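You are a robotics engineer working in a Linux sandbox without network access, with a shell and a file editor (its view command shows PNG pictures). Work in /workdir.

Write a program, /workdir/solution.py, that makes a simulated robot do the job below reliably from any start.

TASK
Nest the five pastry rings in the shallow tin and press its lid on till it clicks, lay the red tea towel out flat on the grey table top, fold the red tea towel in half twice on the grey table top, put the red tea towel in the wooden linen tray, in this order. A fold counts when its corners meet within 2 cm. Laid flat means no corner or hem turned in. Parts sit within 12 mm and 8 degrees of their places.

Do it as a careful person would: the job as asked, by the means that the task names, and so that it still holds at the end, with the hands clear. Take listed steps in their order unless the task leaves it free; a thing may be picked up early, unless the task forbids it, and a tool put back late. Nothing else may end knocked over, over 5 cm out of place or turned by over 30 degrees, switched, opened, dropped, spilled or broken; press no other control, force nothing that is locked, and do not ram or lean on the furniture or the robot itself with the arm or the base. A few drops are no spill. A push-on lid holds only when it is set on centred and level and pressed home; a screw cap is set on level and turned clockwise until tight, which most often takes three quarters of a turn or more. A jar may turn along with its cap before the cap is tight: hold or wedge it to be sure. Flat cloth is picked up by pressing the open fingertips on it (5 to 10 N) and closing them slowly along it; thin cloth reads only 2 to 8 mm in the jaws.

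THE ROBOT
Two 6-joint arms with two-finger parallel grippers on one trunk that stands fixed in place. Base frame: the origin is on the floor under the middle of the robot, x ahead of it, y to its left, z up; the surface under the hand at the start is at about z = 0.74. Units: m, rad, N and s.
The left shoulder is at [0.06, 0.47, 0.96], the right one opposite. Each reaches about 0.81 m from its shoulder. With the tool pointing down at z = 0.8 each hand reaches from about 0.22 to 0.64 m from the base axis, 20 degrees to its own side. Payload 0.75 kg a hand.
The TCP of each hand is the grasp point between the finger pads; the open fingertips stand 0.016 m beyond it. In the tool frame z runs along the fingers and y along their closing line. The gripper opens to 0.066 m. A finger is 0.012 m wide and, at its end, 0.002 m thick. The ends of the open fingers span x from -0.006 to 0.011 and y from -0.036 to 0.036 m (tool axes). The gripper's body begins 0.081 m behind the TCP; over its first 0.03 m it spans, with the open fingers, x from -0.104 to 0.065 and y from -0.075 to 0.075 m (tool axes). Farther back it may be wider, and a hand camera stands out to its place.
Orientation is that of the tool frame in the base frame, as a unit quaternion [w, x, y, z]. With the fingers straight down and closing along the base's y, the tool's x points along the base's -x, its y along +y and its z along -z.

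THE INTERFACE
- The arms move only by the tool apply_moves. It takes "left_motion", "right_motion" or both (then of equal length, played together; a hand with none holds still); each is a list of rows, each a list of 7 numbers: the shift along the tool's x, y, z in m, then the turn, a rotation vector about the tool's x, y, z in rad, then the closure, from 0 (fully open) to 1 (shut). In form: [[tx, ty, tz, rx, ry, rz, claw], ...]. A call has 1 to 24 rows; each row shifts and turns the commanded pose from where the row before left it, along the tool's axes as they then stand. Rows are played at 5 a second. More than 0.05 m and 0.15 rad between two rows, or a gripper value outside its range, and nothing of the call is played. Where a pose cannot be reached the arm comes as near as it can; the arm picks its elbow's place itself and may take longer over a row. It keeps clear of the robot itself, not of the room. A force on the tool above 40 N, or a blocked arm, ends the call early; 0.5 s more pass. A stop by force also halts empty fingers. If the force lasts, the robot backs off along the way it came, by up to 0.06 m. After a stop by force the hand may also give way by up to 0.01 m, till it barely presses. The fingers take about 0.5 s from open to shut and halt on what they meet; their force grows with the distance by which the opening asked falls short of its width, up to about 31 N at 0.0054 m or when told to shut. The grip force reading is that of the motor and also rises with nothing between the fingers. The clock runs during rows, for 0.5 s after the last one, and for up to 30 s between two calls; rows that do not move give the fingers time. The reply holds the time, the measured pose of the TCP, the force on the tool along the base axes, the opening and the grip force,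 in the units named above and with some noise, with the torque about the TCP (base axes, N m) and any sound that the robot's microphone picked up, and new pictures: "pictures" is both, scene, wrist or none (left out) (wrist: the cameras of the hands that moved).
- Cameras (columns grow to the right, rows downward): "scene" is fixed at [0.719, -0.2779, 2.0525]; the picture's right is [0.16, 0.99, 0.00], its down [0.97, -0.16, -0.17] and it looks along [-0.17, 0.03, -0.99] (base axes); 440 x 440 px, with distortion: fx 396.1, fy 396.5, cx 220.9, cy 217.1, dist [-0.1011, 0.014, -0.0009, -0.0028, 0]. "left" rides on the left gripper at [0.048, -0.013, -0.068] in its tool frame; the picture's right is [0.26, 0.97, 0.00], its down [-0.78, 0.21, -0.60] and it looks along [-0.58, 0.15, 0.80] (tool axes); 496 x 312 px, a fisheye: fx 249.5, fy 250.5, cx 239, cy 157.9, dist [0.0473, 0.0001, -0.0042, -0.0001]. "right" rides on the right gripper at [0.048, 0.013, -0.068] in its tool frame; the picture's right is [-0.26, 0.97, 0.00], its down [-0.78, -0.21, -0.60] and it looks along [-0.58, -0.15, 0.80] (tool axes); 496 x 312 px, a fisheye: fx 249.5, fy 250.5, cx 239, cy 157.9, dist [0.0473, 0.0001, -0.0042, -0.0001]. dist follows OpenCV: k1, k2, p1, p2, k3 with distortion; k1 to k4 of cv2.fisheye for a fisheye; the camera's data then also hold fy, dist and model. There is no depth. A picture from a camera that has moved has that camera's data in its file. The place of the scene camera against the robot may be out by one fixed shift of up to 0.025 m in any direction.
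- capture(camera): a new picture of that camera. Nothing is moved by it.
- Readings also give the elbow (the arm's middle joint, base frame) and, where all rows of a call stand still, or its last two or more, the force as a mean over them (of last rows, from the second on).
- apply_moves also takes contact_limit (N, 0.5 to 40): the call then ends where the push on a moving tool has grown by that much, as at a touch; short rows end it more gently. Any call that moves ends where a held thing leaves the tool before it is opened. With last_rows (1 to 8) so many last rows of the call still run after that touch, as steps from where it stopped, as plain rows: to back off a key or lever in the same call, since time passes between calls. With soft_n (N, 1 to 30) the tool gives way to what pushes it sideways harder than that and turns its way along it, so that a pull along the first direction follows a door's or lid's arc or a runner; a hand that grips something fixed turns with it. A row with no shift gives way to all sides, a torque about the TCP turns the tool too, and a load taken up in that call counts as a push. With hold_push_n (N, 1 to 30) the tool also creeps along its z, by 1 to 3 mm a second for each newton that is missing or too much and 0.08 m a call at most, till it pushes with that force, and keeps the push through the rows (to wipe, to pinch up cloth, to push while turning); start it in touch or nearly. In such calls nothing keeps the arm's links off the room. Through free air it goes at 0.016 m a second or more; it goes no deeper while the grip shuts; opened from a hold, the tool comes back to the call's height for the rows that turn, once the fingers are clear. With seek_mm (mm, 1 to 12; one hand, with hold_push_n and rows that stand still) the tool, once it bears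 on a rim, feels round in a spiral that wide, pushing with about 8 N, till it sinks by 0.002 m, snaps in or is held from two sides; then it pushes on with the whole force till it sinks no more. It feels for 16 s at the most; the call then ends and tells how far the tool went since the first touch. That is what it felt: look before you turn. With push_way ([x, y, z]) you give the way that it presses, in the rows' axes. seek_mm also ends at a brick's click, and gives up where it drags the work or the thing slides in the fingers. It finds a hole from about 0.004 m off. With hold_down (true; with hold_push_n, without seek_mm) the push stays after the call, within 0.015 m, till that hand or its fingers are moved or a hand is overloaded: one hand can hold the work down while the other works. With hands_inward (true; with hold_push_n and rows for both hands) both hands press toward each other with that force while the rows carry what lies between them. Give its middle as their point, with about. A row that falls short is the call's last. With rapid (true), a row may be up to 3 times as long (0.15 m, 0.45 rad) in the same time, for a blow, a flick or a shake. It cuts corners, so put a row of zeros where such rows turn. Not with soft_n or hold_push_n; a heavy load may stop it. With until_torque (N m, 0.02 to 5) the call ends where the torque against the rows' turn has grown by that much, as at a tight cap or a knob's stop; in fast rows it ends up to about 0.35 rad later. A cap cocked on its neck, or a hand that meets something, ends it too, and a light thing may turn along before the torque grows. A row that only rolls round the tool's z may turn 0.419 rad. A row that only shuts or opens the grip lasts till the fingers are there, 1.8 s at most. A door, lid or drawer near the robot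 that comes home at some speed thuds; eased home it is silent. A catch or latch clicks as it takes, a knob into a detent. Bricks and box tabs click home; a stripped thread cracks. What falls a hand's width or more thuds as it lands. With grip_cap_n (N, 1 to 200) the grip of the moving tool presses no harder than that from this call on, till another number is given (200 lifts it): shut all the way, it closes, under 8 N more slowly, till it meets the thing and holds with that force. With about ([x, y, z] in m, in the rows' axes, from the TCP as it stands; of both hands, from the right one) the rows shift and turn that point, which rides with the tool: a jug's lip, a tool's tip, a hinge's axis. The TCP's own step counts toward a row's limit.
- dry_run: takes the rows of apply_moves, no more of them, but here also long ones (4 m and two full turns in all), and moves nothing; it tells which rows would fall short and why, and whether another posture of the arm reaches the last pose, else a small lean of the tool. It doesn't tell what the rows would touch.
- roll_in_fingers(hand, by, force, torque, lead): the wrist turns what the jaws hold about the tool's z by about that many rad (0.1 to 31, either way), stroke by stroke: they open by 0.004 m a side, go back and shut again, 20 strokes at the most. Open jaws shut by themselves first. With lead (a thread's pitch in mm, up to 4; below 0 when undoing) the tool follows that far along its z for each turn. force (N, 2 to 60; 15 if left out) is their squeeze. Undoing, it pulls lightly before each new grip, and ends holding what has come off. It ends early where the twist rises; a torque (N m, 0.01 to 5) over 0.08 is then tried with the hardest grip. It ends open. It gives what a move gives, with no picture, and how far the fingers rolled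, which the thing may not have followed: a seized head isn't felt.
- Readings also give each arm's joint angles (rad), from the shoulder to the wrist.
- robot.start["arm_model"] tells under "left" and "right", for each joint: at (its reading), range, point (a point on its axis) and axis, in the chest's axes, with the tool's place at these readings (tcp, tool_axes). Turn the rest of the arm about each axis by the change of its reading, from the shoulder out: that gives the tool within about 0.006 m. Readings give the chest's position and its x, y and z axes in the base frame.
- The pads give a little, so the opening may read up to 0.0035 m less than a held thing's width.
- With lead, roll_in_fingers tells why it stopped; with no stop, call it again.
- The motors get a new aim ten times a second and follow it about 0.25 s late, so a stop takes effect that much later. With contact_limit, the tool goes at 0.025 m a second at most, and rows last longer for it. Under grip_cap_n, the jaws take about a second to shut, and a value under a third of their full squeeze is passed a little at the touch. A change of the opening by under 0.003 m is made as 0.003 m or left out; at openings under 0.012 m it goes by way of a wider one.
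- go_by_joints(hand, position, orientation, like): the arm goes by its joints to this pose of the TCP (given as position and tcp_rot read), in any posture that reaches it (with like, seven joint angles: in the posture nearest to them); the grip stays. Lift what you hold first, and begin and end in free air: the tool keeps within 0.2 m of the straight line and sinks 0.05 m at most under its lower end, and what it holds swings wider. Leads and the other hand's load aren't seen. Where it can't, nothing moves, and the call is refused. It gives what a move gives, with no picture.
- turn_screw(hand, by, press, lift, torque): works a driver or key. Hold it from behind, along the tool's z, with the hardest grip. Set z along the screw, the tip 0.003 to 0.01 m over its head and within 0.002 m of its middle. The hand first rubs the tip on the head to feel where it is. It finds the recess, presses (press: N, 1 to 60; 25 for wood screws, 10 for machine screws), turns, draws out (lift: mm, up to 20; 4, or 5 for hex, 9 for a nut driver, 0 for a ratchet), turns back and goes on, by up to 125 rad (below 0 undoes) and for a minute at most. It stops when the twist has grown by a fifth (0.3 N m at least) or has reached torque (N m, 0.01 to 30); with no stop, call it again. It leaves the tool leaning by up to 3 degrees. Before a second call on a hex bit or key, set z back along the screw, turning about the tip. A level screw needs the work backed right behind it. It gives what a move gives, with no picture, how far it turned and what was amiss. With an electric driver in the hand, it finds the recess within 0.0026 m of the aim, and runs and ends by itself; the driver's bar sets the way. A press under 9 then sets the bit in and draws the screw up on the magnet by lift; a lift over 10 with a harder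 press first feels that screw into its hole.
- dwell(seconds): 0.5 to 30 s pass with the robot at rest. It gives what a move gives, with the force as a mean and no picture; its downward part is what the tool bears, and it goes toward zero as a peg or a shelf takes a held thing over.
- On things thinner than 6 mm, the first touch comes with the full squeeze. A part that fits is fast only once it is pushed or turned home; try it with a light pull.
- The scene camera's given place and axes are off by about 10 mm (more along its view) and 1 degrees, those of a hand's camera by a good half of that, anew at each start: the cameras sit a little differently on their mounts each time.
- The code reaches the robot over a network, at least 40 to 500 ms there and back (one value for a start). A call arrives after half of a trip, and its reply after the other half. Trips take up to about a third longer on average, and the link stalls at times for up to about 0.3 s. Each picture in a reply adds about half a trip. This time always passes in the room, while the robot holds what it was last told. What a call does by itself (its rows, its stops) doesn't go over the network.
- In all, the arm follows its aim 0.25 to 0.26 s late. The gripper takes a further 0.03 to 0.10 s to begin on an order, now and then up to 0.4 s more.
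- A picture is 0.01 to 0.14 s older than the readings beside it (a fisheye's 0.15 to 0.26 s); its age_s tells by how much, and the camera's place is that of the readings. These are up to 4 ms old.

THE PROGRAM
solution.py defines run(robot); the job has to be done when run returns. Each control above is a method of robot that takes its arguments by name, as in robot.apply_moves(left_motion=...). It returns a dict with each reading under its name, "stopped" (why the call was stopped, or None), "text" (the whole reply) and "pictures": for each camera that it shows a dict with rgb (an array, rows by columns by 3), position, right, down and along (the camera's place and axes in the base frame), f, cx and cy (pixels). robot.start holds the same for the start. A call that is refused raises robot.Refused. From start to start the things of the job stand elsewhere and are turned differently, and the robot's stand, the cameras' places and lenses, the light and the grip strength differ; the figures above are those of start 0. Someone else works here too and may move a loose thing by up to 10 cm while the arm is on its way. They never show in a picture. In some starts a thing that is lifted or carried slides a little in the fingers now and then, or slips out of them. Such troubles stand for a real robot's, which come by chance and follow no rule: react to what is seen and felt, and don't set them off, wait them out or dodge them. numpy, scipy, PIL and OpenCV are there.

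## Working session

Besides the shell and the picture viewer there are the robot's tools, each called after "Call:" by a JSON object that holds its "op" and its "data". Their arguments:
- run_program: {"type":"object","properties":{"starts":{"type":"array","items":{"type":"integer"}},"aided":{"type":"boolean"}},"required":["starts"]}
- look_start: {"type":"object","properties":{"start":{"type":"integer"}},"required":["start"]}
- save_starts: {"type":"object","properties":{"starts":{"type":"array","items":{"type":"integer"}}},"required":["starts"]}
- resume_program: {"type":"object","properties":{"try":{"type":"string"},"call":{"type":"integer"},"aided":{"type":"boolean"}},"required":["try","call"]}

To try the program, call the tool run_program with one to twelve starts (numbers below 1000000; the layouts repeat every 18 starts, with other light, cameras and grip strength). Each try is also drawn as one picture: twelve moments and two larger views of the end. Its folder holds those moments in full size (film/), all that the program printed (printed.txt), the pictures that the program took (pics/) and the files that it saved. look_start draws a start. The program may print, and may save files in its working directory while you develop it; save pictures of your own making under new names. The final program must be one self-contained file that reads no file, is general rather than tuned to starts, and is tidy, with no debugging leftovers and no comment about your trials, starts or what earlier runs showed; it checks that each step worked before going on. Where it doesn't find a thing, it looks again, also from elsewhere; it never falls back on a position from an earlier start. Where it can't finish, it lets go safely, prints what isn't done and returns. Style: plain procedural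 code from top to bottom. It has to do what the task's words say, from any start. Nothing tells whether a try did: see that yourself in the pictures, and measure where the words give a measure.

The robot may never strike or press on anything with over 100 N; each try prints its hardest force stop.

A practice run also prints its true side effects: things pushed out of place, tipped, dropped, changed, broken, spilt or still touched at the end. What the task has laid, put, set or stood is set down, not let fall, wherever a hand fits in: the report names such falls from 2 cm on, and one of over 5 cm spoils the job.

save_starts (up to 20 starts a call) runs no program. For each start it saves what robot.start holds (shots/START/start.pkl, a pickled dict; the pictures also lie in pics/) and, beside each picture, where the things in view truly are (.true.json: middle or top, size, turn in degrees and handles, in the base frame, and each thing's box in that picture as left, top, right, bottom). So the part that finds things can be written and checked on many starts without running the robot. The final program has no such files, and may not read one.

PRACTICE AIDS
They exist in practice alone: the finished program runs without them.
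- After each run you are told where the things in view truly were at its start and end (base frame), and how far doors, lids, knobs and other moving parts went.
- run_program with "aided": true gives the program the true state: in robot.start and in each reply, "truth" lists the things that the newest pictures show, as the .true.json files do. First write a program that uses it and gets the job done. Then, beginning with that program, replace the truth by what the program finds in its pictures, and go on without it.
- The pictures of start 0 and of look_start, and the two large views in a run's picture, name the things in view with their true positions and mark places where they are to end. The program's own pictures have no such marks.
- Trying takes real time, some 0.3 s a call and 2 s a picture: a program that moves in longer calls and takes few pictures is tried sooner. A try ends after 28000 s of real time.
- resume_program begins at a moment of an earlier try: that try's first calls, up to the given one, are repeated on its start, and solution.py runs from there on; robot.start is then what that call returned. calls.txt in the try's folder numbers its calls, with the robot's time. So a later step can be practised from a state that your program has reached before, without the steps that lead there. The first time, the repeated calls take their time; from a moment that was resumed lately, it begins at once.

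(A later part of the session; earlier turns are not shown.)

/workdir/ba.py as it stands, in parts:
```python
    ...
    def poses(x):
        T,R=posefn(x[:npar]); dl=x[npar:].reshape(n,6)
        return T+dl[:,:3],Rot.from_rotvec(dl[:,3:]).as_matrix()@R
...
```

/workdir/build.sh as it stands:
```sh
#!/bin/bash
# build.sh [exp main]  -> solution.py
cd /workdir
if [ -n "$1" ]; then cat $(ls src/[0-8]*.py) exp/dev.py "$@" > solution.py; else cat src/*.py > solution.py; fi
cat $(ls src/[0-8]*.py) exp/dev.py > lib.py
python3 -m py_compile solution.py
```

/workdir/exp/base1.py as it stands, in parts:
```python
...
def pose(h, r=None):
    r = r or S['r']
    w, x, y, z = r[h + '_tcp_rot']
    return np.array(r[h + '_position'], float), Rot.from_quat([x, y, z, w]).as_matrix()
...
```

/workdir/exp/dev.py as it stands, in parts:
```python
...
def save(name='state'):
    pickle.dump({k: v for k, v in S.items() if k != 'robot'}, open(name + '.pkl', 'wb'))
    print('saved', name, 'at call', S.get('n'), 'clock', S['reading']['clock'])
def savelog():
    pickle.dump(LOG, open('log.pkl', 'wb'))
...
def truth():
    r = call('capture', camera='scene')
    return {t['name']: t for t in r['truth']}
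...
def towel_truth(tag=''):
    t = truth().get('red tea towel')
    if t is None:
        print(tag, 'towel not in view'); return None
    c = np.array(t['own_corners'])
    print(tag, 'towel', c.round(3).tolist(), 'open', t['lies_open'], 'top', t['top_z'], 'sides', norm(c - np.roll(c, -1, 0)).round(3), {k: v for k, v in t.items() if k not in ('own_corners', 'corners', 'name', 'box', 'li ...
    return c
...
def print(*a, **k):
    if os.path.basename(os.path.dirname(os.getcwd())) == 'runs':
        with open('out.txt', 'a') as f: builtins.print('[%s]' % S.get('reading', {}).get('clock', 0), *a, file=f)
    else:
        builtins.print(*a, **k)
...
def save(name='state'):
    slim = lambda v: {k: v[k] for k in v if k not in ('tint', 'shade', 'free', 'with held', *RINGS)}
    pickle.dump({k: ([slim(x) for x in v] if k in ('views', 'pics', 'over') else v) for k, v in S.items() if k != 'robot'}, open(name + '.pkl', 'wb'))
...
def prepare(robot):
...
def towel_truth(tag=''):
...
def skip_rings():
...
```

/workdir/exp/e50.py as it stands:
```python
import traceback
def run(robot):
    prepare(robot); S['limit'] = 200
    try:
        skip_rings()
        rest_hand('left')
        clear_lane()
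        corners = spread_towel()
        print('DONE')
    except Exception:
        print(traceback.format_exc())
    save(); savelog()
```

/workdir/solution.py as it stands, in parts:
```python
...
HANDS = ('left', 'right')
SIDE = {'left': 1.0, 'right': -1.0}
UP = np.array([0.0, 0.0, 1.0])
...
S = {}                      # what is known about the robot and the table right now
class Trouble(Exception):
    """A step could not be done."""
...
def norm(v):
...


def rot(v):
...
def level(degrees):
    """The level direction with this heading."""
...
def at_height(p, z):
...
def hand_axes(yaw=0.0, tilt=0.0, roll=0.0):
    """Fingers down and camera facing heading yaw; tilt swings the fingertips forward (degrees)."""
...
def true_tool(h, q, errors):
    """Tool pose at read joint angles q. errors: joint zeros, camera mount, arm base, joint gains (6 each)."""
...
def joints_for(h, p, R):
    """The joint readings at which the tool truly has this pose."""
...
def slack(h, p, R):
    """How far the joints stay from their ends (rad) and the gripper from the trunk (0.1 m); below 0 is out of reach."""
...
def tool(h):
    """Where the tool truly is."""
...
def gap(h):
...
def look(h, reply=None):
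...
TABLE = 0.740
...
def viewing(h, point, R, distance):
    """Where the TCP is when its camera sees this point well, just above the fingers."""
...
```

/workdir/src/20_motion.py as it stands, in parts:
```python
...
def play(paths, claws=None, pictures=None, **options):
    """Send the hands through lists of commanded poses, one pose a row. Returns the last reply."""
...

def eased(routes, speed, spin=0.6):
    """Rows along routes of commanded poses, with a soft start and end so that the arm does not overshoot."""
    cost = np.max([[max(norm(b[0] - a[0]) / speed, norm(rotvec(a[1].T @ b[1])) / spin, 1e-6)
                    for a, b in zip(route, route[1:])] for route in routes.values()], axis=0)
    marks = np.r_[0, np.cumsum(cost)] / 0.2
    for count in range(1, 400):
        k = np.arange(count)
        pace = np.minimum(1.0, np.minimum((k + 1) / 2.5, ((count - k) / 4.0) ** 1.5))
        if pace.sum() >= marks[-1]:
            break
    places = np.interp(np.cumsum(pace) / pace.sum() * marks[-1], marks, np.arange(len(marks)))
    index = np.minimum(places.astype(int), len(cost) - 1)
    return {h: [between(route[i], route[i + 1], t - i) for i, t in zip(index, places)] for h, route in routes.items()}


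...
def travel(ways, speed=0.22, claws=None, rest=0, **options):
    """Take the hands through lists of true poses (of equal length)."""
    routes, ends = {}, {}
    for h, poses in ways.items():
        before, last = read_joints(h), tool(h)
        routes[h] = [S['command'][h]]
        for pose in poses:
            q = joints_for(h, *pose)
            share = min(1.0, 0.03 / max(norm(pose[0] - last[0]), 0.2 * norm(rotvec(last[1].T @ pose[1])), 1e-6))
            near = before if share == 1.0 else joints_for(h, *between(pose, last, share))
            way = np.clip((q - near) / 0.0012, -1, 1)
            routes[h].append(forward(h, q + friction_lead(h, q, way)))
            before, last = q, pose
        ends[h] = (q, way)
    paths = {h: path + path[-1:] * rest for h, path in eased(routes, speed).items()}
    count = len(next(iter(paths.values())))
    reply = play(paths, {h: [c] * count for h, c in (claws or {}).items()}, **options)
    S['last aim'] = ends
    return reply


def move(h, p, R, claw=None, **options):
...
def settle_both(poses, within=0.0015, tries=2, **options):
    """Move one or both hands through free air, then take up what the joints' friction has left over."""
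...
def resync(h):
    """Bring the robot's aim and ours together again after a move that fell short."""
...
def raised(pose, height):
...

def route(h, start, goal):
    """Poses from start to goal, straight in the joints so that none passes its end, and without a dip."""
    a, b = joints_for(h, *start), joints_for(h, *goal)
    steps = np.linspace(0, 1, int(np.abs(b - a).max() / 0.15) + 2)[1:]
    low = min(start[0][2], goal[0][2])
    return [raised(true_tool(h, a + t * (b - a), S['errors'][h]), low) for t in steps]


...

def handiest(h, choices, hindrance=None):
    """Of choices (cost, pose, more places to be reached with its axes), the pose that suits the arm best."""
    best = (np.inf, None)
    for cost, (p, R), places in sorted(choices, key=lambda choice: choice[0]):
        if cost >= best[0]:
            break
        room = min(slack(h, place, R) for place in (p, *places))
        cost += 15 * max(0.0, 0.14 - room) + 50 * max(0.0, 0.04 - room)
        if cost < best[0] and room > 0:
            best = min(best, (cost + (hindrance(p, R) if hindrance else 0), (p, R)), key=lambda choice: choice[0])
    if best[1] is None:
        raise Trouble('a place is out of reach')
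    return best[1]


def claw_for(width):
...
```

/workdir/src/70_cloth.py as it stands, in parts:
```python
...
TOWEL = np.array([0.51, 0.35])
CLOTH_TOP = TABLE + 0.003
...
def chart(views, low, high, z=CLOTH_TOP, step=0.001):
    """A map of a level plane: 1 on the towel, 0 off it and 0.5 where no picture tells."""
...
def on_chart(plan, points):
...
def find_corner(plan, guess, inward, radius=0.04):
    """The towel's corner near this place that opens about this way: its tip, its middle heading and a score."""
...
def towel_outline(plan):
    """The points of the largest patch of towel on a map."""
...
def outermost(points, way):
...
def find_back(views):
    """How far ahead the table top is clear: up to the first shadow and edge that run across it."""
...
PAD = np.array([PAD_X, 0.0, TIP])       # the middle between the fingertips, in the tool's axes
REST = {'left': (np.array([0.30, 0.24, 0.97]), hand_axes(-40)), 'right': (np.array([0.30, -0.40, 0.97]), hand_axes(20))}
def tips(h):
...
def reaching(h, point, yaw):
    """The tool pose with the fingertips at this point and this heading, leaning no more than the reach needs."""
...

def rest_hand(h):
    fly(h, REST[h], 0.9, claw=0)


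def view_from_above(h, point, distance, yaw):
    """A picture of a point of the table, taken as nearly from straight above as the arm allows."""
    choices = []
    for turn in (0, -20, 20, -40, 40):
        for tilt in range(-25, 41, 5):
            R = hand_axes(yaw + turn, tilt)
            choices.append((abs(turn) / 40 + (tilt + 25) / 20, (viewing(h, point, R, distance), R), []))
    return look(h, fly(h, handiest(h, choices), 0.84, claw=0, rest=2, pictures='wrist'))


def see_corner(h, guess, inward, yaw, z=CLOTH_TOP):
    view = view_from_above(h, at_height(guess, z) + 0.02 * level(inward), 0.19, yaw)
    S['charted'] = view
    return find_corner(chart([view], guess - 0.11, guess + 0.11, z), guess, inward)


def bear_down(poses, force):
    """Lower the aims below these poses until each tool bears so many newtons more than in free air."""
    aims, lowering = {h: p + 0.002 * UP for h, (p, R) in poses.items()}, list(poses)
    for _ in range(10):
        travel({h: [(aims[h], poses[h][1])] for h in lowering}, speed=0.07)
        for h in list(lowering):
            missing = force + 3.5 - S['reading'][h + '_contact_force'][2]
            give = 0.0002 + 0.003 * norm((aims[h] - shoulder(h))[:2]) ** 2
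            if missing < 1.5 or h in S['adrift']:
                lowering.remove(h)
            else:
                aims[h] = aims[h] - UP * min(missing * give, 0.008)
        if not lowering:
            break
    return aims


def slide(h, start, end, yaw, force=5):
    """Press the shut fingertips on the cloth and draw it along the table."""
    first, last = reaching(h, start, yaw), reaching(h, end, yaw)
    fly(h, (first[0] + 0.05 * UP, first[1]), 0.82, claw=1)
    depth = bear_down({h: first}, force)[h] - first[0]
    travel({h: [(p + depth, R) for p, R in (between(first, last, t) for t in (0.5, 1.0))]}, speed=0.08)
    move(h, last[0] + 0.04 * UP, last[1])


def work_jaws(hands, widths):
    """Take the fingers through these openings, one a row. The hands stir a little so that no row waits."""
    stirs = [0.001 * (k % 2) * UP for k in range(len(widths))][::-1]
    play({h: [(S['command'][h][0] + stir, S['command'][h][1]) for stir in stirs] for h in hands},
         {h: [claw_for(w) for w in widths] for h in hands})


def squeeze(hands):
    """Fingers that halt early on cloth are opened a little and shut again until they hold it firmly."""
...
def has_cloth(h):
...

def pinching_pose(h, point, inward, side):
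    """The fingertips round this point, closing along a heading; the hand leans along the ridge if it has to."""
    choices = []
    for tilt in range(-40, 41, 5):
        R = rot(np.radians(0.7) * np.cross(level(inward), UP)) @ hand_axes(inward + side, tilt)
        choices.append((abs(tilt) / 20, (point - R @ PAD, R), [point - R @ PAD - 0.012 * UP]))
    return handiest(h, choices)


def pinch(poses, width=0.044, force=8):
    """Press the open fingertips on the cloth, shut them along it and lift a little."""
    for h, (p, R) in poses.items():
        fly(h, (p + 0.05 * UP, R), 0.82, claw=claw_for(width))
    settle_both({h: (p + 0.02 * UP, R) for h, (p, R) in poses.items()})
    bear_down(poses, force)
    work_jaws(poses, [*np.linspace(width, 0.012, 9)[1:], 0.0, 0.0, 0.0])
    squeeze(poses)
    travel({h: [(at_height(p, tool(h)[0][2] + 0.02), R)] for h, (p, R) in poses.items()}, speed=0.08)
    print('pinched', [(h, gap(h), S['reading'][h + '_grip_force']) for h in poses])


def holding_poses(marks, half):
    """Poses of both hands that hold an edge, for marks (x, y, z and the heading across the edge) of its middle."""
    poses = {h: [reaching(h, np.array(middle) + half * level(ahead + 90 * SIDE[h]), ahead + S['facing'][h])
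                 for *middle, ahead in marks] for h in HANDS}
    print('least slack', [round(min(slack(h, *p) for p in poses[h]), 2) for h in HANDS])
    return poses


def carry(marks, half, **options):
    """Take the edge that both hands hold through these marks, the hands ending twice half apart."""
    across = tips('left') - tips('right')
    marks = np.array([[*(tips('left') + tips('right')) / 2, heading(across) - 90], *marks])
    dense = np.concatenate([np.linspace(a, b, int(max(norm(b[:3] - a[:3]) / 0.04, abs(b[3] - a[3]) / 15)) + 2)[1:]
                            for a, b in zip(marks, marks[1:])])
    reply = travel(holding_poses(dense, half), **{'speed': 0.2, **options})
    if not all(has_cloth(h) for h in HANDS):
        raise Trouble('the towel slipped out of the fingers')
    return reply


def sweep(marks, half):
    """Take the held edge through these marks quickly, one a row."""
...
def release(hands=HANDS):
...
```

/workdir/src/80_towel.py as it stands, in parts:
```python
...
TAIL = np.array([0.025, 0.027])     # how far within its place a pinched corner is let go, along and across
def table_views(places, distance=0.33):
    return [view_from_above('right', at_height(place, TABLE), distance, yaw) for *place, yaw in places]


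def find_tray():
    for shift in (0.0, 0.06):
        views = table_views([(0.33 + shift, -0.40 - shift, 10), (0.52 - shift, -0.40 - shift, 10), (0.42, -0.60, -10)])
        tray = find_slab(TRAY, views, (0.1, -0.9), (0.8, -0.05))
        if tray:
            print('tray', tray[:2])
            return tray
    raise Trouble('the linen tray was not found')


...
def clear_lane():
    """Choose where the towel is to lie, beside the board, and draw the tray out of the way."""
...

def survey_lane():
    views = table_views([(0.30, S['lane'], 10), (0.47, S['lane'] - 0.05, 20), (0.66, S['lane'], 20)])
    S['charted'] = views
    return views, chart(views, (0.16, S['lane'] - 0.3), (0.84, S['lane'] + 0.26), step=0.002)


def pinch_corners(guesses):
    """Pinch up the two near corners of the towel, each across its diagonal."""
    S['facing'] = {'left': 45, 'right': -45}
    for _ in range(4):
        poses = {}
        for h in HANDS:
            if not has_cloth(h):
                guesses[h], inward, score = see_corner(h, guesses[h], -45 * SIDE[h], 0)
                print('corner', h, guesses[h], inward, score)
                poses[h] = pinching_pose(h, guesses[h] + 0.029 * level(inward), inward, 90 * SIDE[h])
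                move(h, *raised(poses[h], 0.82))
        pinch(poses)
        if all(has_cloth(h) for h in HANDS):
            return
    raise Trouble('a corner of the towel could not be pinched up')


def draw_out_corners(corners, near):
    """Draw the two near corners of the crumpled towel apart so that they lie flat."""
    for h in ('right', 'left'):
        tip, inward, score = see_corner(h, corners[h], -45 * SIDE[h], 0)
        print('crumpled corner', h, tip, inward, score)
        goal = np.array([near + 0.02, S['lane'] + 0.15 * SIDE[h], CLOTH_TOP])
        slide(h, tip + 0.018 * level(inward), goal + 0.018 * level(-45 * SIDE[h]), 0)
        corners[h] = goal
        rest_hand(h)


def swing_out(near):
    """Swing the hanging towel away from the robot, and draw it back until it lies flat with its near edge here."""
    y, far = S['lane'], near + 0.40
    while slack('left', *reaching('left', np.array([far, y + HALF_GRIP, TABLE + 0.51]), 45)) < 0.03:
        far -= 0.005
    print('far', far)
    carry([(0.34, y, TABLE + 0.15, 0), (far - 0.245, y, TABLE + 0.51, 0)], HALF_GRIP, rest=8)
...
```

```bash
cd /workdir
python3 - <<'E'
p='/workdir/src/20_motion.py'; s=open(p).read()
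a=s.index("def route("); b=s.index("def handiest(")
s=s[:a]+'''def routes(starts, goals):
    """Poses from start to goal for each hand, straight in the joints so that none passes its end, and without a dip."""
    ends = {h: (joints_for(h, *starts[h]), joints_for(h, *goals[h])) for h in goals}
    steps = np.linspace(0, 1, int(max(np.abs(b - a).max() for a, b in ends.values()) / 0.15) + 2)[1:]
    return {h: [raised(true_tool(h, a + t * (b - a), S['errors'][h]), min(starts[h][0][2], goals[h][0][2])) for t in steps]
            for h, (a, b) in ends.items()}


def fly_both(goals, height, claw=None, **options):
    """One or both hands go up to a safe height, across, and down to their goals."""
    for h in S['adrift'] & set(goals):
        resync(h)
    starts = {h: raised(tool(h), height) for h in goals}
    across = routes(starts, {h: raised(goal, height) for h, goal in goals.items()})
    up = int(any(starts[h][0][2] > tool(h)[0][2] + 0.003 for h in goals))
    down = int(any(p[2] < height for p, _ in goals.values()))
    return travel({h: [starts[h]] * up + across[h] + [goals[h]] * down for h in goals},
                  claws=None if claw is None else {h: claw for h in goals}, **options)


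def fly(h, goal, height, claw=None, **options):
    return fly_both({h: goal}, height, claw, **options)


'''+s[b:]
s=s.replace("def eased(routes, speed, spin=0.6):","def eased(courses, speed, spin=0.6):").replace("for route in routes.values()], axis=0)","for route in courses.values()], axis=0)").replace("for h, route in routes.items()}","for h, route in courses.items()}")
s=s.replace("    routes, ends = {}, {}\n","    courses, ends = {}, {}\n").replace("        routes[h] = [S['command'][h]]","        courses[h] = [S['command'][h]]").replace("            routes[h].append(","            courses[h].append(").replace("eased(routes, speed)","eased(courses, speed)")
open(p,'w').write(s)
p='/workdir/src/70_cloth.py'; s=open(p).read()
a=s.index("def rest_hand("); b=s.index("def bear_down(")
s=s[:a]+'''def rest_hand(h):
    fly(h, REST[h], 0.9, claw=0)


def overhead_pose(h, point, distance, yaw):
    """A pose from which the hand's camera sees a point as nearly from straight above as the arm allows."""
    choices = []
    for turn in (0, -20, 20, -40, 40):
        for tilt in range(-25, 41, 5):
            R = hand_axes(yaw + turn, tilt)
            choices.append((abs(turn) / 40 + (tilt + 25) / 20, (viewing(h, point, R, distance), R), []))
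    return handiest(h, choices)


def look_from(poses):
    reply = fly_both(poses, 0.83, claw=0, rest=2, pictures='wrist')
    return {h: look(h, reply) for h in poses}


def corner_in(view, guess, inward, z=CLOTH_TOP):
    S['charted'] = view
    return find_corner(chart([view], guess - 0.11, guess + 0.11, z), guess, inward)


def see_corners(guesses):
    """Each hand looks closely at a corner, given as (place, heading inward, heading of the hand)."""
    views = look_from({h: overhead_pose(h, place + 0.02 * level(inward), 0.19, yaw)
                       for h, (place, inward, yaw) in guesses.items()})
    S.setdefault('pics', []).extend(views.values())
    return {h: corner_in(views[h], place, inward, place[2]) for h, (place, inward, _) in guesses.items()}


'''+s[b:]
a=s.index("def slide("); b=s.index("def work_jaws(")
s=s[:a]+'''def slide(strokes, force=5):
    """Press the shut fingertips on the cloth and draw it along the table, each hand from a start to an end."""
    ways = {h: [reaching(h, start + t * (end - start), 0) for t in (0.0, 0.5, 1.0)] for h, (start, end) in strokes.items()}
    fly_both({h: (way[0][0] + 0.03 * UP, way[0][1]) for h, way in ways.items()}, 0.81, claw=1)
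    aims = bear_down({h: way[0] for h, way in ways.items()}, force)
    travel({h: [(p + aims[h] - way[0][0], R) for p, R in way[1:]] for h, way in ways.items()}, speed=0.08)
    travel({h: [(tool(h)[0] + 0.04 * UP, tool(h)[1])] for h in ways})


'''+s[b:]
a=s.index("def pinching_pose("); b=s.index("def holding_poses(")
s=s[:a]+'''def pinching_pose(h, point, inward, side):
    """The fingertips round this point, closing along a heading; the hand leans along the ridge if it has to."""
    choices = []
    for tilt in range(-40, 41, 5):
        R = hand_axes(inward + side, tilt)
        choices.append((abs(tilt) / 20, (point - R @ PAD, R), [point - R @ PAD - 0.012 * UP]))
    return handiest(h, choices)


def fingertips(h, inward):
    """The ends of the outer and the inner finger."""
    across = tool(h)[1][:, 1] * np.sign(tool(h)[1][:, 1] @ inward) * (gap(h) / 2 + 0.001)
    return tips(h) - across, tips(h) + across


def rocked(pose, inward, angle):
    """A pose turned about its fingertips; a positive angle lowers the outer finger."""
    R = rot(angle * np.cross(inward, UP)) @ pose[1]
    return pose[0] + (pose[1] - R) @ PAD, R


def set_fingers(poses, inward, width, force):
    """Press the open fingertips down so that both bear. Returns by how much the inner one stands higher."""
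    def rock(angles):
        play({h: [rocked(S['command'][h], inward[h], angle)] for h, angle in angles.items()})
        return {h: np.array(fingertips(h, inward[h]))[:, 2] for h in poses}

    fly_both({h: (p + 0.04 * UP, R) for h, (p, R) in poses.items()}, 0.81, claw=claw_for(width))
    settle_both({h: (p + 0.02 * UP, R) for h, (p, R) in poses.items()})
    bear_down(poses, force)
    on_outer = rock({h: 0.06 for h in poses})
    heights = rock({h: -0.12 for h in poses})
    steps = {h: heights[h][1] - on_outer[h][0] for h in poses}
    for _ in range(4):
        misses = {h: (steps[h] + 0.0002 + heights[h][0] - heights[h][1]) / (width + 0.002) for h in poses}
        if max(np.abs(list(misses.values()))) < 0.005:
            break
        heights = rock(misses)
    print('steps', {h: round(1000 * v, 1) for h, v in steps.items()}, 'off', [((tips(h) - p - R @ PAD) * 1000).round(1) for h, (p, R) in poses.items()])
    return steps


def pinch(poses, inward, width=0.044):
    """Press the open fingertips on the cloth, shut them along it and lift a little."""
    set_fingers(poses, inward, width, 8)
    work_jaws(poses, [*np.linspace(width, 0.012, 9)[1:], 0.0, 0.0, 0.0])
    squeeze(poses)
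    travel({h: [(at_height(p, tool(h)[0][2] + 0.02), R)] for h, (p, R) in poses.items()}, speed=0.08)
    print('pinched', [(h, gap(h), S['reading'][h + '_grip_force']) for h in poses])


def scrape(poses, inward, width=0.05):
    """Pinch up all layers at an edge: the inner finger pins them, the outer one pushes their hems along the table."""
    steps = set_fingers(poses, inward, width, 7)
    pins = {h: fingertips(h, inward[h])[1] for h in poses}
    floor = {h: fingertips(h, inward[h])[0][2] for h in poses}
    start, lead = dict(S['command']), {h: 0.002 * inward[h] for h in poses}
    widths = np.linspace(width, 0.008, 10)
    for first in range(1, 10, 3):
        paths = {}
        for h in poses:
            step = np.clip(steps[h], 0.0, 0.005)
            paths[h] = [rocked((start[h][0] + lead[h] + inward[h] * (width - w) / 2, start[h][1]), inward[h],
                               step / (max(w, 0.016) + 0.002) - step / (width + 0.002)) for w in widths[first:first + 3]]
            paths[h].append((paths[h][-1][0] - 0.001 * UP, paths[h][-1][1]))
        play(paths, {h: [claw_for(w) for w in widths[first - 1:first + 3]] for h in poses})
        for h in poses:
            outer, inner = fingertips(h, inward[h])
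            lead[h] = lead[h] + 0.7 * ((pins[h] - inner) @ inward[h]) * inward[h]
            print(' scrape', h, gap(h), 'pin moved %.1f' % ((inner - pins[h]) @ inward[h] * 1000), 'up %.1f %.1f' % (1000 * (outer[2] - floor[h]), 1000 * (inner - pins[h])[2]), S['reading'][h + '_contact_force'][2])
            S['pics'].append(look(h))
    work_jaws(poses, [0.0, 0.0])
    squeeze(poses)
    travel({h: [(tips(h) + 0.025 * UP - R @ PAD, R)] for h, (p, R) in poses.items()}, speed=0.08)
    print('scraped', [(h, gap(h), S['reading'][h + '_grip_force']) for h in poses])


'''+s[b:]
s=s.replace("    print('least slack', [round(min(slack(h, *p) for p in poses[h]), 2) for h in HANDS])\n","")
open(p,'w').write(s)

p='/workdir/src/80_towel.py'; s=open(p).read()
s=s.replace("    return [view_from_above('right', at_height(place, TABLE), distance, yaw) for *place, yaw in places]","    return [look_from({'right': overhead_pose('right', at_height(place, TABLE), distance, yaw)})['right']\n            for *place, yaw in places]")
s=s.replace("[(0.33 + shift, -0.40 - shift, 10), (0.52 - shift, -0.40 - shift, 10), (0.42, -0.60, -10)]","[(0.42, -0.58, 0), (0.52 - shift, -0.42 - shift, 10), (0.33 + shift, -0.36 - shift, 10)]")
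a=s.index("def survey_lane(")
s=s[:a]+'''def survey_lane():
    y = S['lane']
    views = table_views([(0.32, y + 0.08, 10), (0.62, y + 0.1, 30), (0.64, y - 0.1, 10), (0.36, y - 0.08, 0)], 0.3)
    S['charted'] = views
    return views, chart(views, (0.16, y - 0.3), (0.84, y + 0.26), step=0.002)


def pinch_corners(corners):
    """Pinch up the two near corners of the towel, each across its diagonal."""
    S['facing'] = {'left': 45, 'right': -45}
    for _ in range(6):
        found = see_corners({h: (corners[h], -45 * SIDE[h], 0) for h in HANDS if not has_cloth(h)})
        print('corners', {h: (tip[:2], round(way), round(score, 2)) for h, (tip, way, score) in found.items()})
        corners.update({h: tip for h, (tip, _, _) in found.items()})
        too_near = {h: tip + 0.05 * level(way) for h, (tip, way, _) in found.items() if tip[0] < 0.218}
        if too_near:
            slide({h: (start, start + [0.24 - corners[h][0], 0, 0]) for h, start in too_near.items()})
            continue
        pinch({h: pinching_pose(h, tip + 0.029 * level(way), way, 90 * SIDE[h]) for h, (tip, way, _) in found.items()},
              {h: level(way) for h, (_, way, _) in found.items()})
        if all(has_cloth(h) for h in HANDS):
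            return
    raise Trouble('a corner of the towel could not be pinched up')


def draw_out_corners(corners):
    """Draw the two near corners of the crumpled towel apart so that they lie flat."""
    for h in ('right', 'left'):
        tip, inward, _ = see_corners({h: (corners[h], -45 * SIDE[h], 0)})[h]
        corners[h] = np.array([0.226, S['lane'] + 0.155 * SIDE[h], CLOTH_TOP])
        slide({h: (tip + 0.022 * level(inward), corners[h] + 0.022 * level(inward))})
        if h == 'right':
            move(h, *overhead_pose(h, corners[h], 0.19, 0))


def swing_out(near):
    """Swing the hanging towel away from the robot, and draw it back until it lies flat with its near edge here."""
    y, far = S['lane'], near + 0.40
    while slack('left', *reaching('left', np.array([far, y + HALF_GRIP, TABLE + 0.51]), 45)) < 0.03:
        far -= 0.005
    carry([(0.32, y, TABLE + 0.15, 0), (far - 0.27, y, TABLE + 0.51, 0)], HALF_GRIP, rest=8)
    stroke = [(0.18, 0.51), (0.09, 0.51), (0.005, 0.51), (0.0, 0.51), (0.005, 0.48), (0.025, 0.41), (0.065, 0.34), (0.115, 0.28)]
    sweep([(far - back, y, TABLE + z, 0) for back, z in stroke], HALF_GRIP)
    towel_truth('swung far %.3f' % far)
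    carry([(near + 0.13, y, TABLE + 0.13, 0), (near + 0.045, y, TABLE + 0.05, 0), (near + 0.03, y, TABLE + 0.03, 0),
           (near + 0.04, y, TABLE + 0.02, 0)], HALF_GRIP, speed=0.12)
    release()


def smooth_near_corners(near):
    """Stroke the near corners outward to take out what the pinch has left."""
    found = see_corners({h: (np.array([near, S['lane'] + 0.165 * SIDE[h], CLOTH_TOP]), -45 * SIDE[h], 0) for h in HANDS})
    spare = np.clip(TOWEL[1] - norm(found['left'][0] - found['right'][0]), 0, 0.04)
    towel_truth('spare %.3f' % spare)
    if spare > 0.008:
        starts = {h: tip + 0.025 * level(way) for h, (tip, way, _) in found.items()}
        slide({h: (start, start + [0, (spare / 2 + 0.006) * SIDE[h], 0]) for h, start in starts.items()}, force=4)


def measure_flat(plan):
    """The four corners of the towel, from the near left one round, and whether it lies flat between them."""
    outline = towel_outline(plan)
    found = [find_corner(plan, outermost(outline, way + 180), way, 0.03) for way in (-45, 45, 135, -135)]
    corners = np.array([tip for tip, _, _ in found])
    sides = norm(corners - np.roll(corners, -1, axis=0))
    filled = [on_chart(plan, tip + np.array([[0.007], [0.012]]) * level(way)).min() for tip, way, _ in found]
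    area = len(outline) * plan['step'] ** 2 / TOWEL.prod()
    print('flat?', corners[:, :2].round(3).tolist(), 'sides', sides.round(3), 'filled', np.round(filled, 2), 'area %.2f' % area, 'scores', np.round([f[2] for f in found], 2))
    return corners, bool(np.all(sides > TOWEL[[1, 0, 1, 0]] - 0.025) and min(filled) > 0.4 and area > 0.94)


def spread_towel():
    """Lay the towel out flat. Returns its corners."""
    views, plan = survey_lane()
    near = np.clip(find_back(views) - TOWEL[0] - 0.035, 0.225, 0.25)
    for _ in range(3):
        outline = towel_outline(plan)
        corners = {h: outermost(outline, 135 * SIDE[h]) for h in HANDS}
        if norm(corners['left'] - corners['right']) < 0.28:
            draw_out_corners(corners)
        pinch_corners(corners)
        swing_out(near)
        smooth_near_corners(near)
        rest_hand('left')
        _, plan = survey_lane()
        towel_truth('flat near %.3f' % near)
        corners, flat = measure_flat(plan)
        if flat:
            return corners
    raise Trouble('the towel would not lie flat')


def lay_on_corners(targets):
    """Set the pinched corners down on these corners, and let go."""
    goals = {h: reaching(h, at_height(tip, TABLE + 0.027) + [TAIL[0], -TAIL[1] * SIDE[h], 0], S['facing'][h])
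             for h, tip in targets.items()}
    travel({h: [(p + [0.008, 0, 0.025], R), (p, R)] for h, (p, R) in goals.items()}, speed=0.08, rest=1)
    pairs('over')
    release()


def first_fold(corners):
    """Hang the towel by its near corners, lay its lower half out away from the robot and bring the upper half back."""
    pinch_corners({'left': corners[0], 'right': corners[1]})
    x, y = 0.26, S['lane']
    carry([(0.36, y, TABLE + 0.2, 0), (0.36, y, TABLE + 0.5, 0), (x + 0.01, y, TABLE + 0.5, 0), (x, y, TABLE + 0.49, 0)],
          HALF_GRIP, rest=10)
    pairs('hang')
    stroke = [(0.02, 0.486), (0.05, 0.47), (0.08, 0.445), (0.12, 0.408), (0.16, 0.366), (0.2, 0.325), (0.24, 0.285),
              (0.27, 0.255), (0.285, 0.245), (0.29, 0.24)]
    sweep([(x + ahead, y, TABLE + z, 0) for ahead, z in stroke], HALF_GRIP)
    reply = carry([(x + 0.22, y, TABLE + 0.21, 0), (x + 0.15, y, TABLE + 0.15, 0), (x + 0.09, y, TABLE + 0.1, 0)],
                  HALF_GRIP, speed=0.15, rest=2, pictures='wrist')
    below = {h: corner_in(look(h, reply), np.array([x + 0.02, y + 0.175 * SIDE[h], CLOTH_TOP]), -45 * SIDE[h]) for h in HANDS}
    pairs('near'); print('below', below)
    lay_on_corners({h: tip for h, (tip, _, _) in below.items()})
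    return {h: tip for h, (tip, _, _) in below.items()}


def second_fold(below):
    """Hang the doubled towel by its left edge, turn it to face the robot and fold it in the same way."""
    width = 0.052
    found = see_corners({'left': (below['left'] + [0.245, 0, 0.005], -135, -45), 'right': (below['left'], -45, 45)})
    print('corners 2', found)
    clear = {'left': 0.008, 'right': 0.005}
    S['facing'] = {'left': 45, 'right': 135}
    scrape({h: pinching_pose(h, at_height(tip, CLOTH_TOP) + (width / 2 - clear[h]) * level(way), way, 90) for h, (tip, way, _) in found.items()},
           {h: level(way) for h, (_, way, _) in found.items()}, width)
    pairs('scraped')
    half = norm((tips('left') - tips('right'))[:2]) / 2 + 0.003
    middle, x, y = (tips('left') + tips('right')) / 2, 0.27, S['lane']
    print('half', half)
    carry([(middle[0], middle[1] - 0.04, TABLE + 0.15, -90), (middle[0], middle[1] - 0.08, TABLE + 0.41, -85),
           (0.33, y, TABLE + 0.41, 0), (x, y, TABLE + 0.38, 0), (x, y, TABLE + 0.35, 0)], half, rest=14)
    pairs('hang')
    stroke = [(0.02, 0.34), (0.05, 0.325), (0.08, 0.30), (0.12, 0.262), (0.16, 0.22), (0.2, 0.18), (0.24, 0.14),
              (0.265, 0.118), (0.275, 0.11)]
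    sweep([(x + ahead, y, TABLE + z, 0) for ahead, z in stroke], half)
    pairs('half laid')
    reply = carry([(x + 0.19, y, TABLE + 0.13, 0), (x + 0.11, y, TABLE + 0.09, 0)], half, speed=0.15, rest=2, pictures='wrist')
    views = {h: look(h, reply) for h in HANDS}; S['pics'] += views.values()
    below = {h: corner_in(views[h], np.array([x + 0.035, y + 0.125 * SIDE[h], CLOTH_TOP]), -45 * SIDE[h], CLOTH_TOP + 0.002) for h in HANDS}
    pairs('near'); print('below', below)
    TAIL[:] = 0.03, 0.03
    lay_on_corners({h: tip for h, (tip, _, _) in below.items()})
    return {h: tip for h, (tip, _, _) in below.items()}
'''
open(p,'w').write(s)
E
cat >> exp/dev.py <<'E'
def pairs(tag):
    if 'truth' not in S['robot'].start: return None
    t = truth().get('red tea towel')
    if t is None: print(tag, 'not seen'); return
    c = np.array(t['own_corners']); mm = lambda v: (v * 1000).round().astype(int).tolist()
    print(tag, 'A-D', mm(c[0] - c[3]), 'B-C', mm(c[1] - c[2]), 'C', mm(c[2]), 'D', mm(c[3]), 'top', t['top_z'], 'open', t['lies_open'], 'spread', round(1000 * max(norm(a - b) for a in c for b in c)))
    S.setdefault('pairs', []).append((tag, S['reading']['clock'], c, {h: tips(h) for h in HANDS}))
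    return c
def mark(name):
    print('MARK', name, S['reading']['clock'])
E
cat > exp/e51.py <<'E'
import traceback
def run(robot):
    prepare(robot); S['limit'] = 330
    try:
        skip_rings()
        rest_hand('left')
        clear_lane()
        corners = spread_towel()
        mark('flat')
        below = first_fold(corners)
        pairs('fold 1')
        see_corners({h: (below[h], -45 * SIDE[h], 0) for h in HANDS})
        S['below'] = below; mark('fold1')
        below = second_fold(below)
        pairs('fold 2')
        rest_hand('left')
        see_corners({'right': (below['right'], 45, 0)})
        S['pics'] += table_views([(0.39, S['lane'], 0)], 0.28)
        S['below2'] = below
        print('DONE')
    except Exception:
        print(traceback.format_exc()[-600:])
    save(); savelog()
E
./build.sh exp/e51.py; python3 -m pyflakes solution.py 2>/dev/null | grep -v redefin | head; grep -n "route(" src/*.py
```

```text
(no output)
```

```bash
cd /workdir && wc -l src/*.py exp/dev.py exp/e51.py && cat exp/e51.py
```

```text
  163 src/10_base.py
  185 src/20_motion.py
  113 src/30_camera.py
  141 src/40_calib.py
   67 src/45_table.py
  232 src/50_round.py
  472 src/60_nest.py
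  299 src/70_cloth.py
  196 src/80_towel.py
  118 exp/dev.py
   23 exp/e51.py
 2009 total
import traceback
def run(robot):
    prepare(robot); S['limit'] = 330
    try:
        skip_rings()
        rest_hand('left')
        clear_lane()
        corners = spread_towel()
        mark('flat')
        below = first_fold(corners)
        pairs('fold 1')
        see_corners({h: (below[h], -45 * SIDE[h], 0) for h in HANDS})
        S['below'] = below; mark('fold1')
        below = second_fold(below)
        pairs('fold 2')
        rest_hand('left')
        see_corners({'right': (below['right'], 45, 0)})
        S['pics'] += table_views([(0.39, S['lane'], 0)], 0.28)
        S['below2'] = below
        print('DONE')
    except Exception:
        print(traceback.format_exc()[-600:])
    save(); savelog()
```

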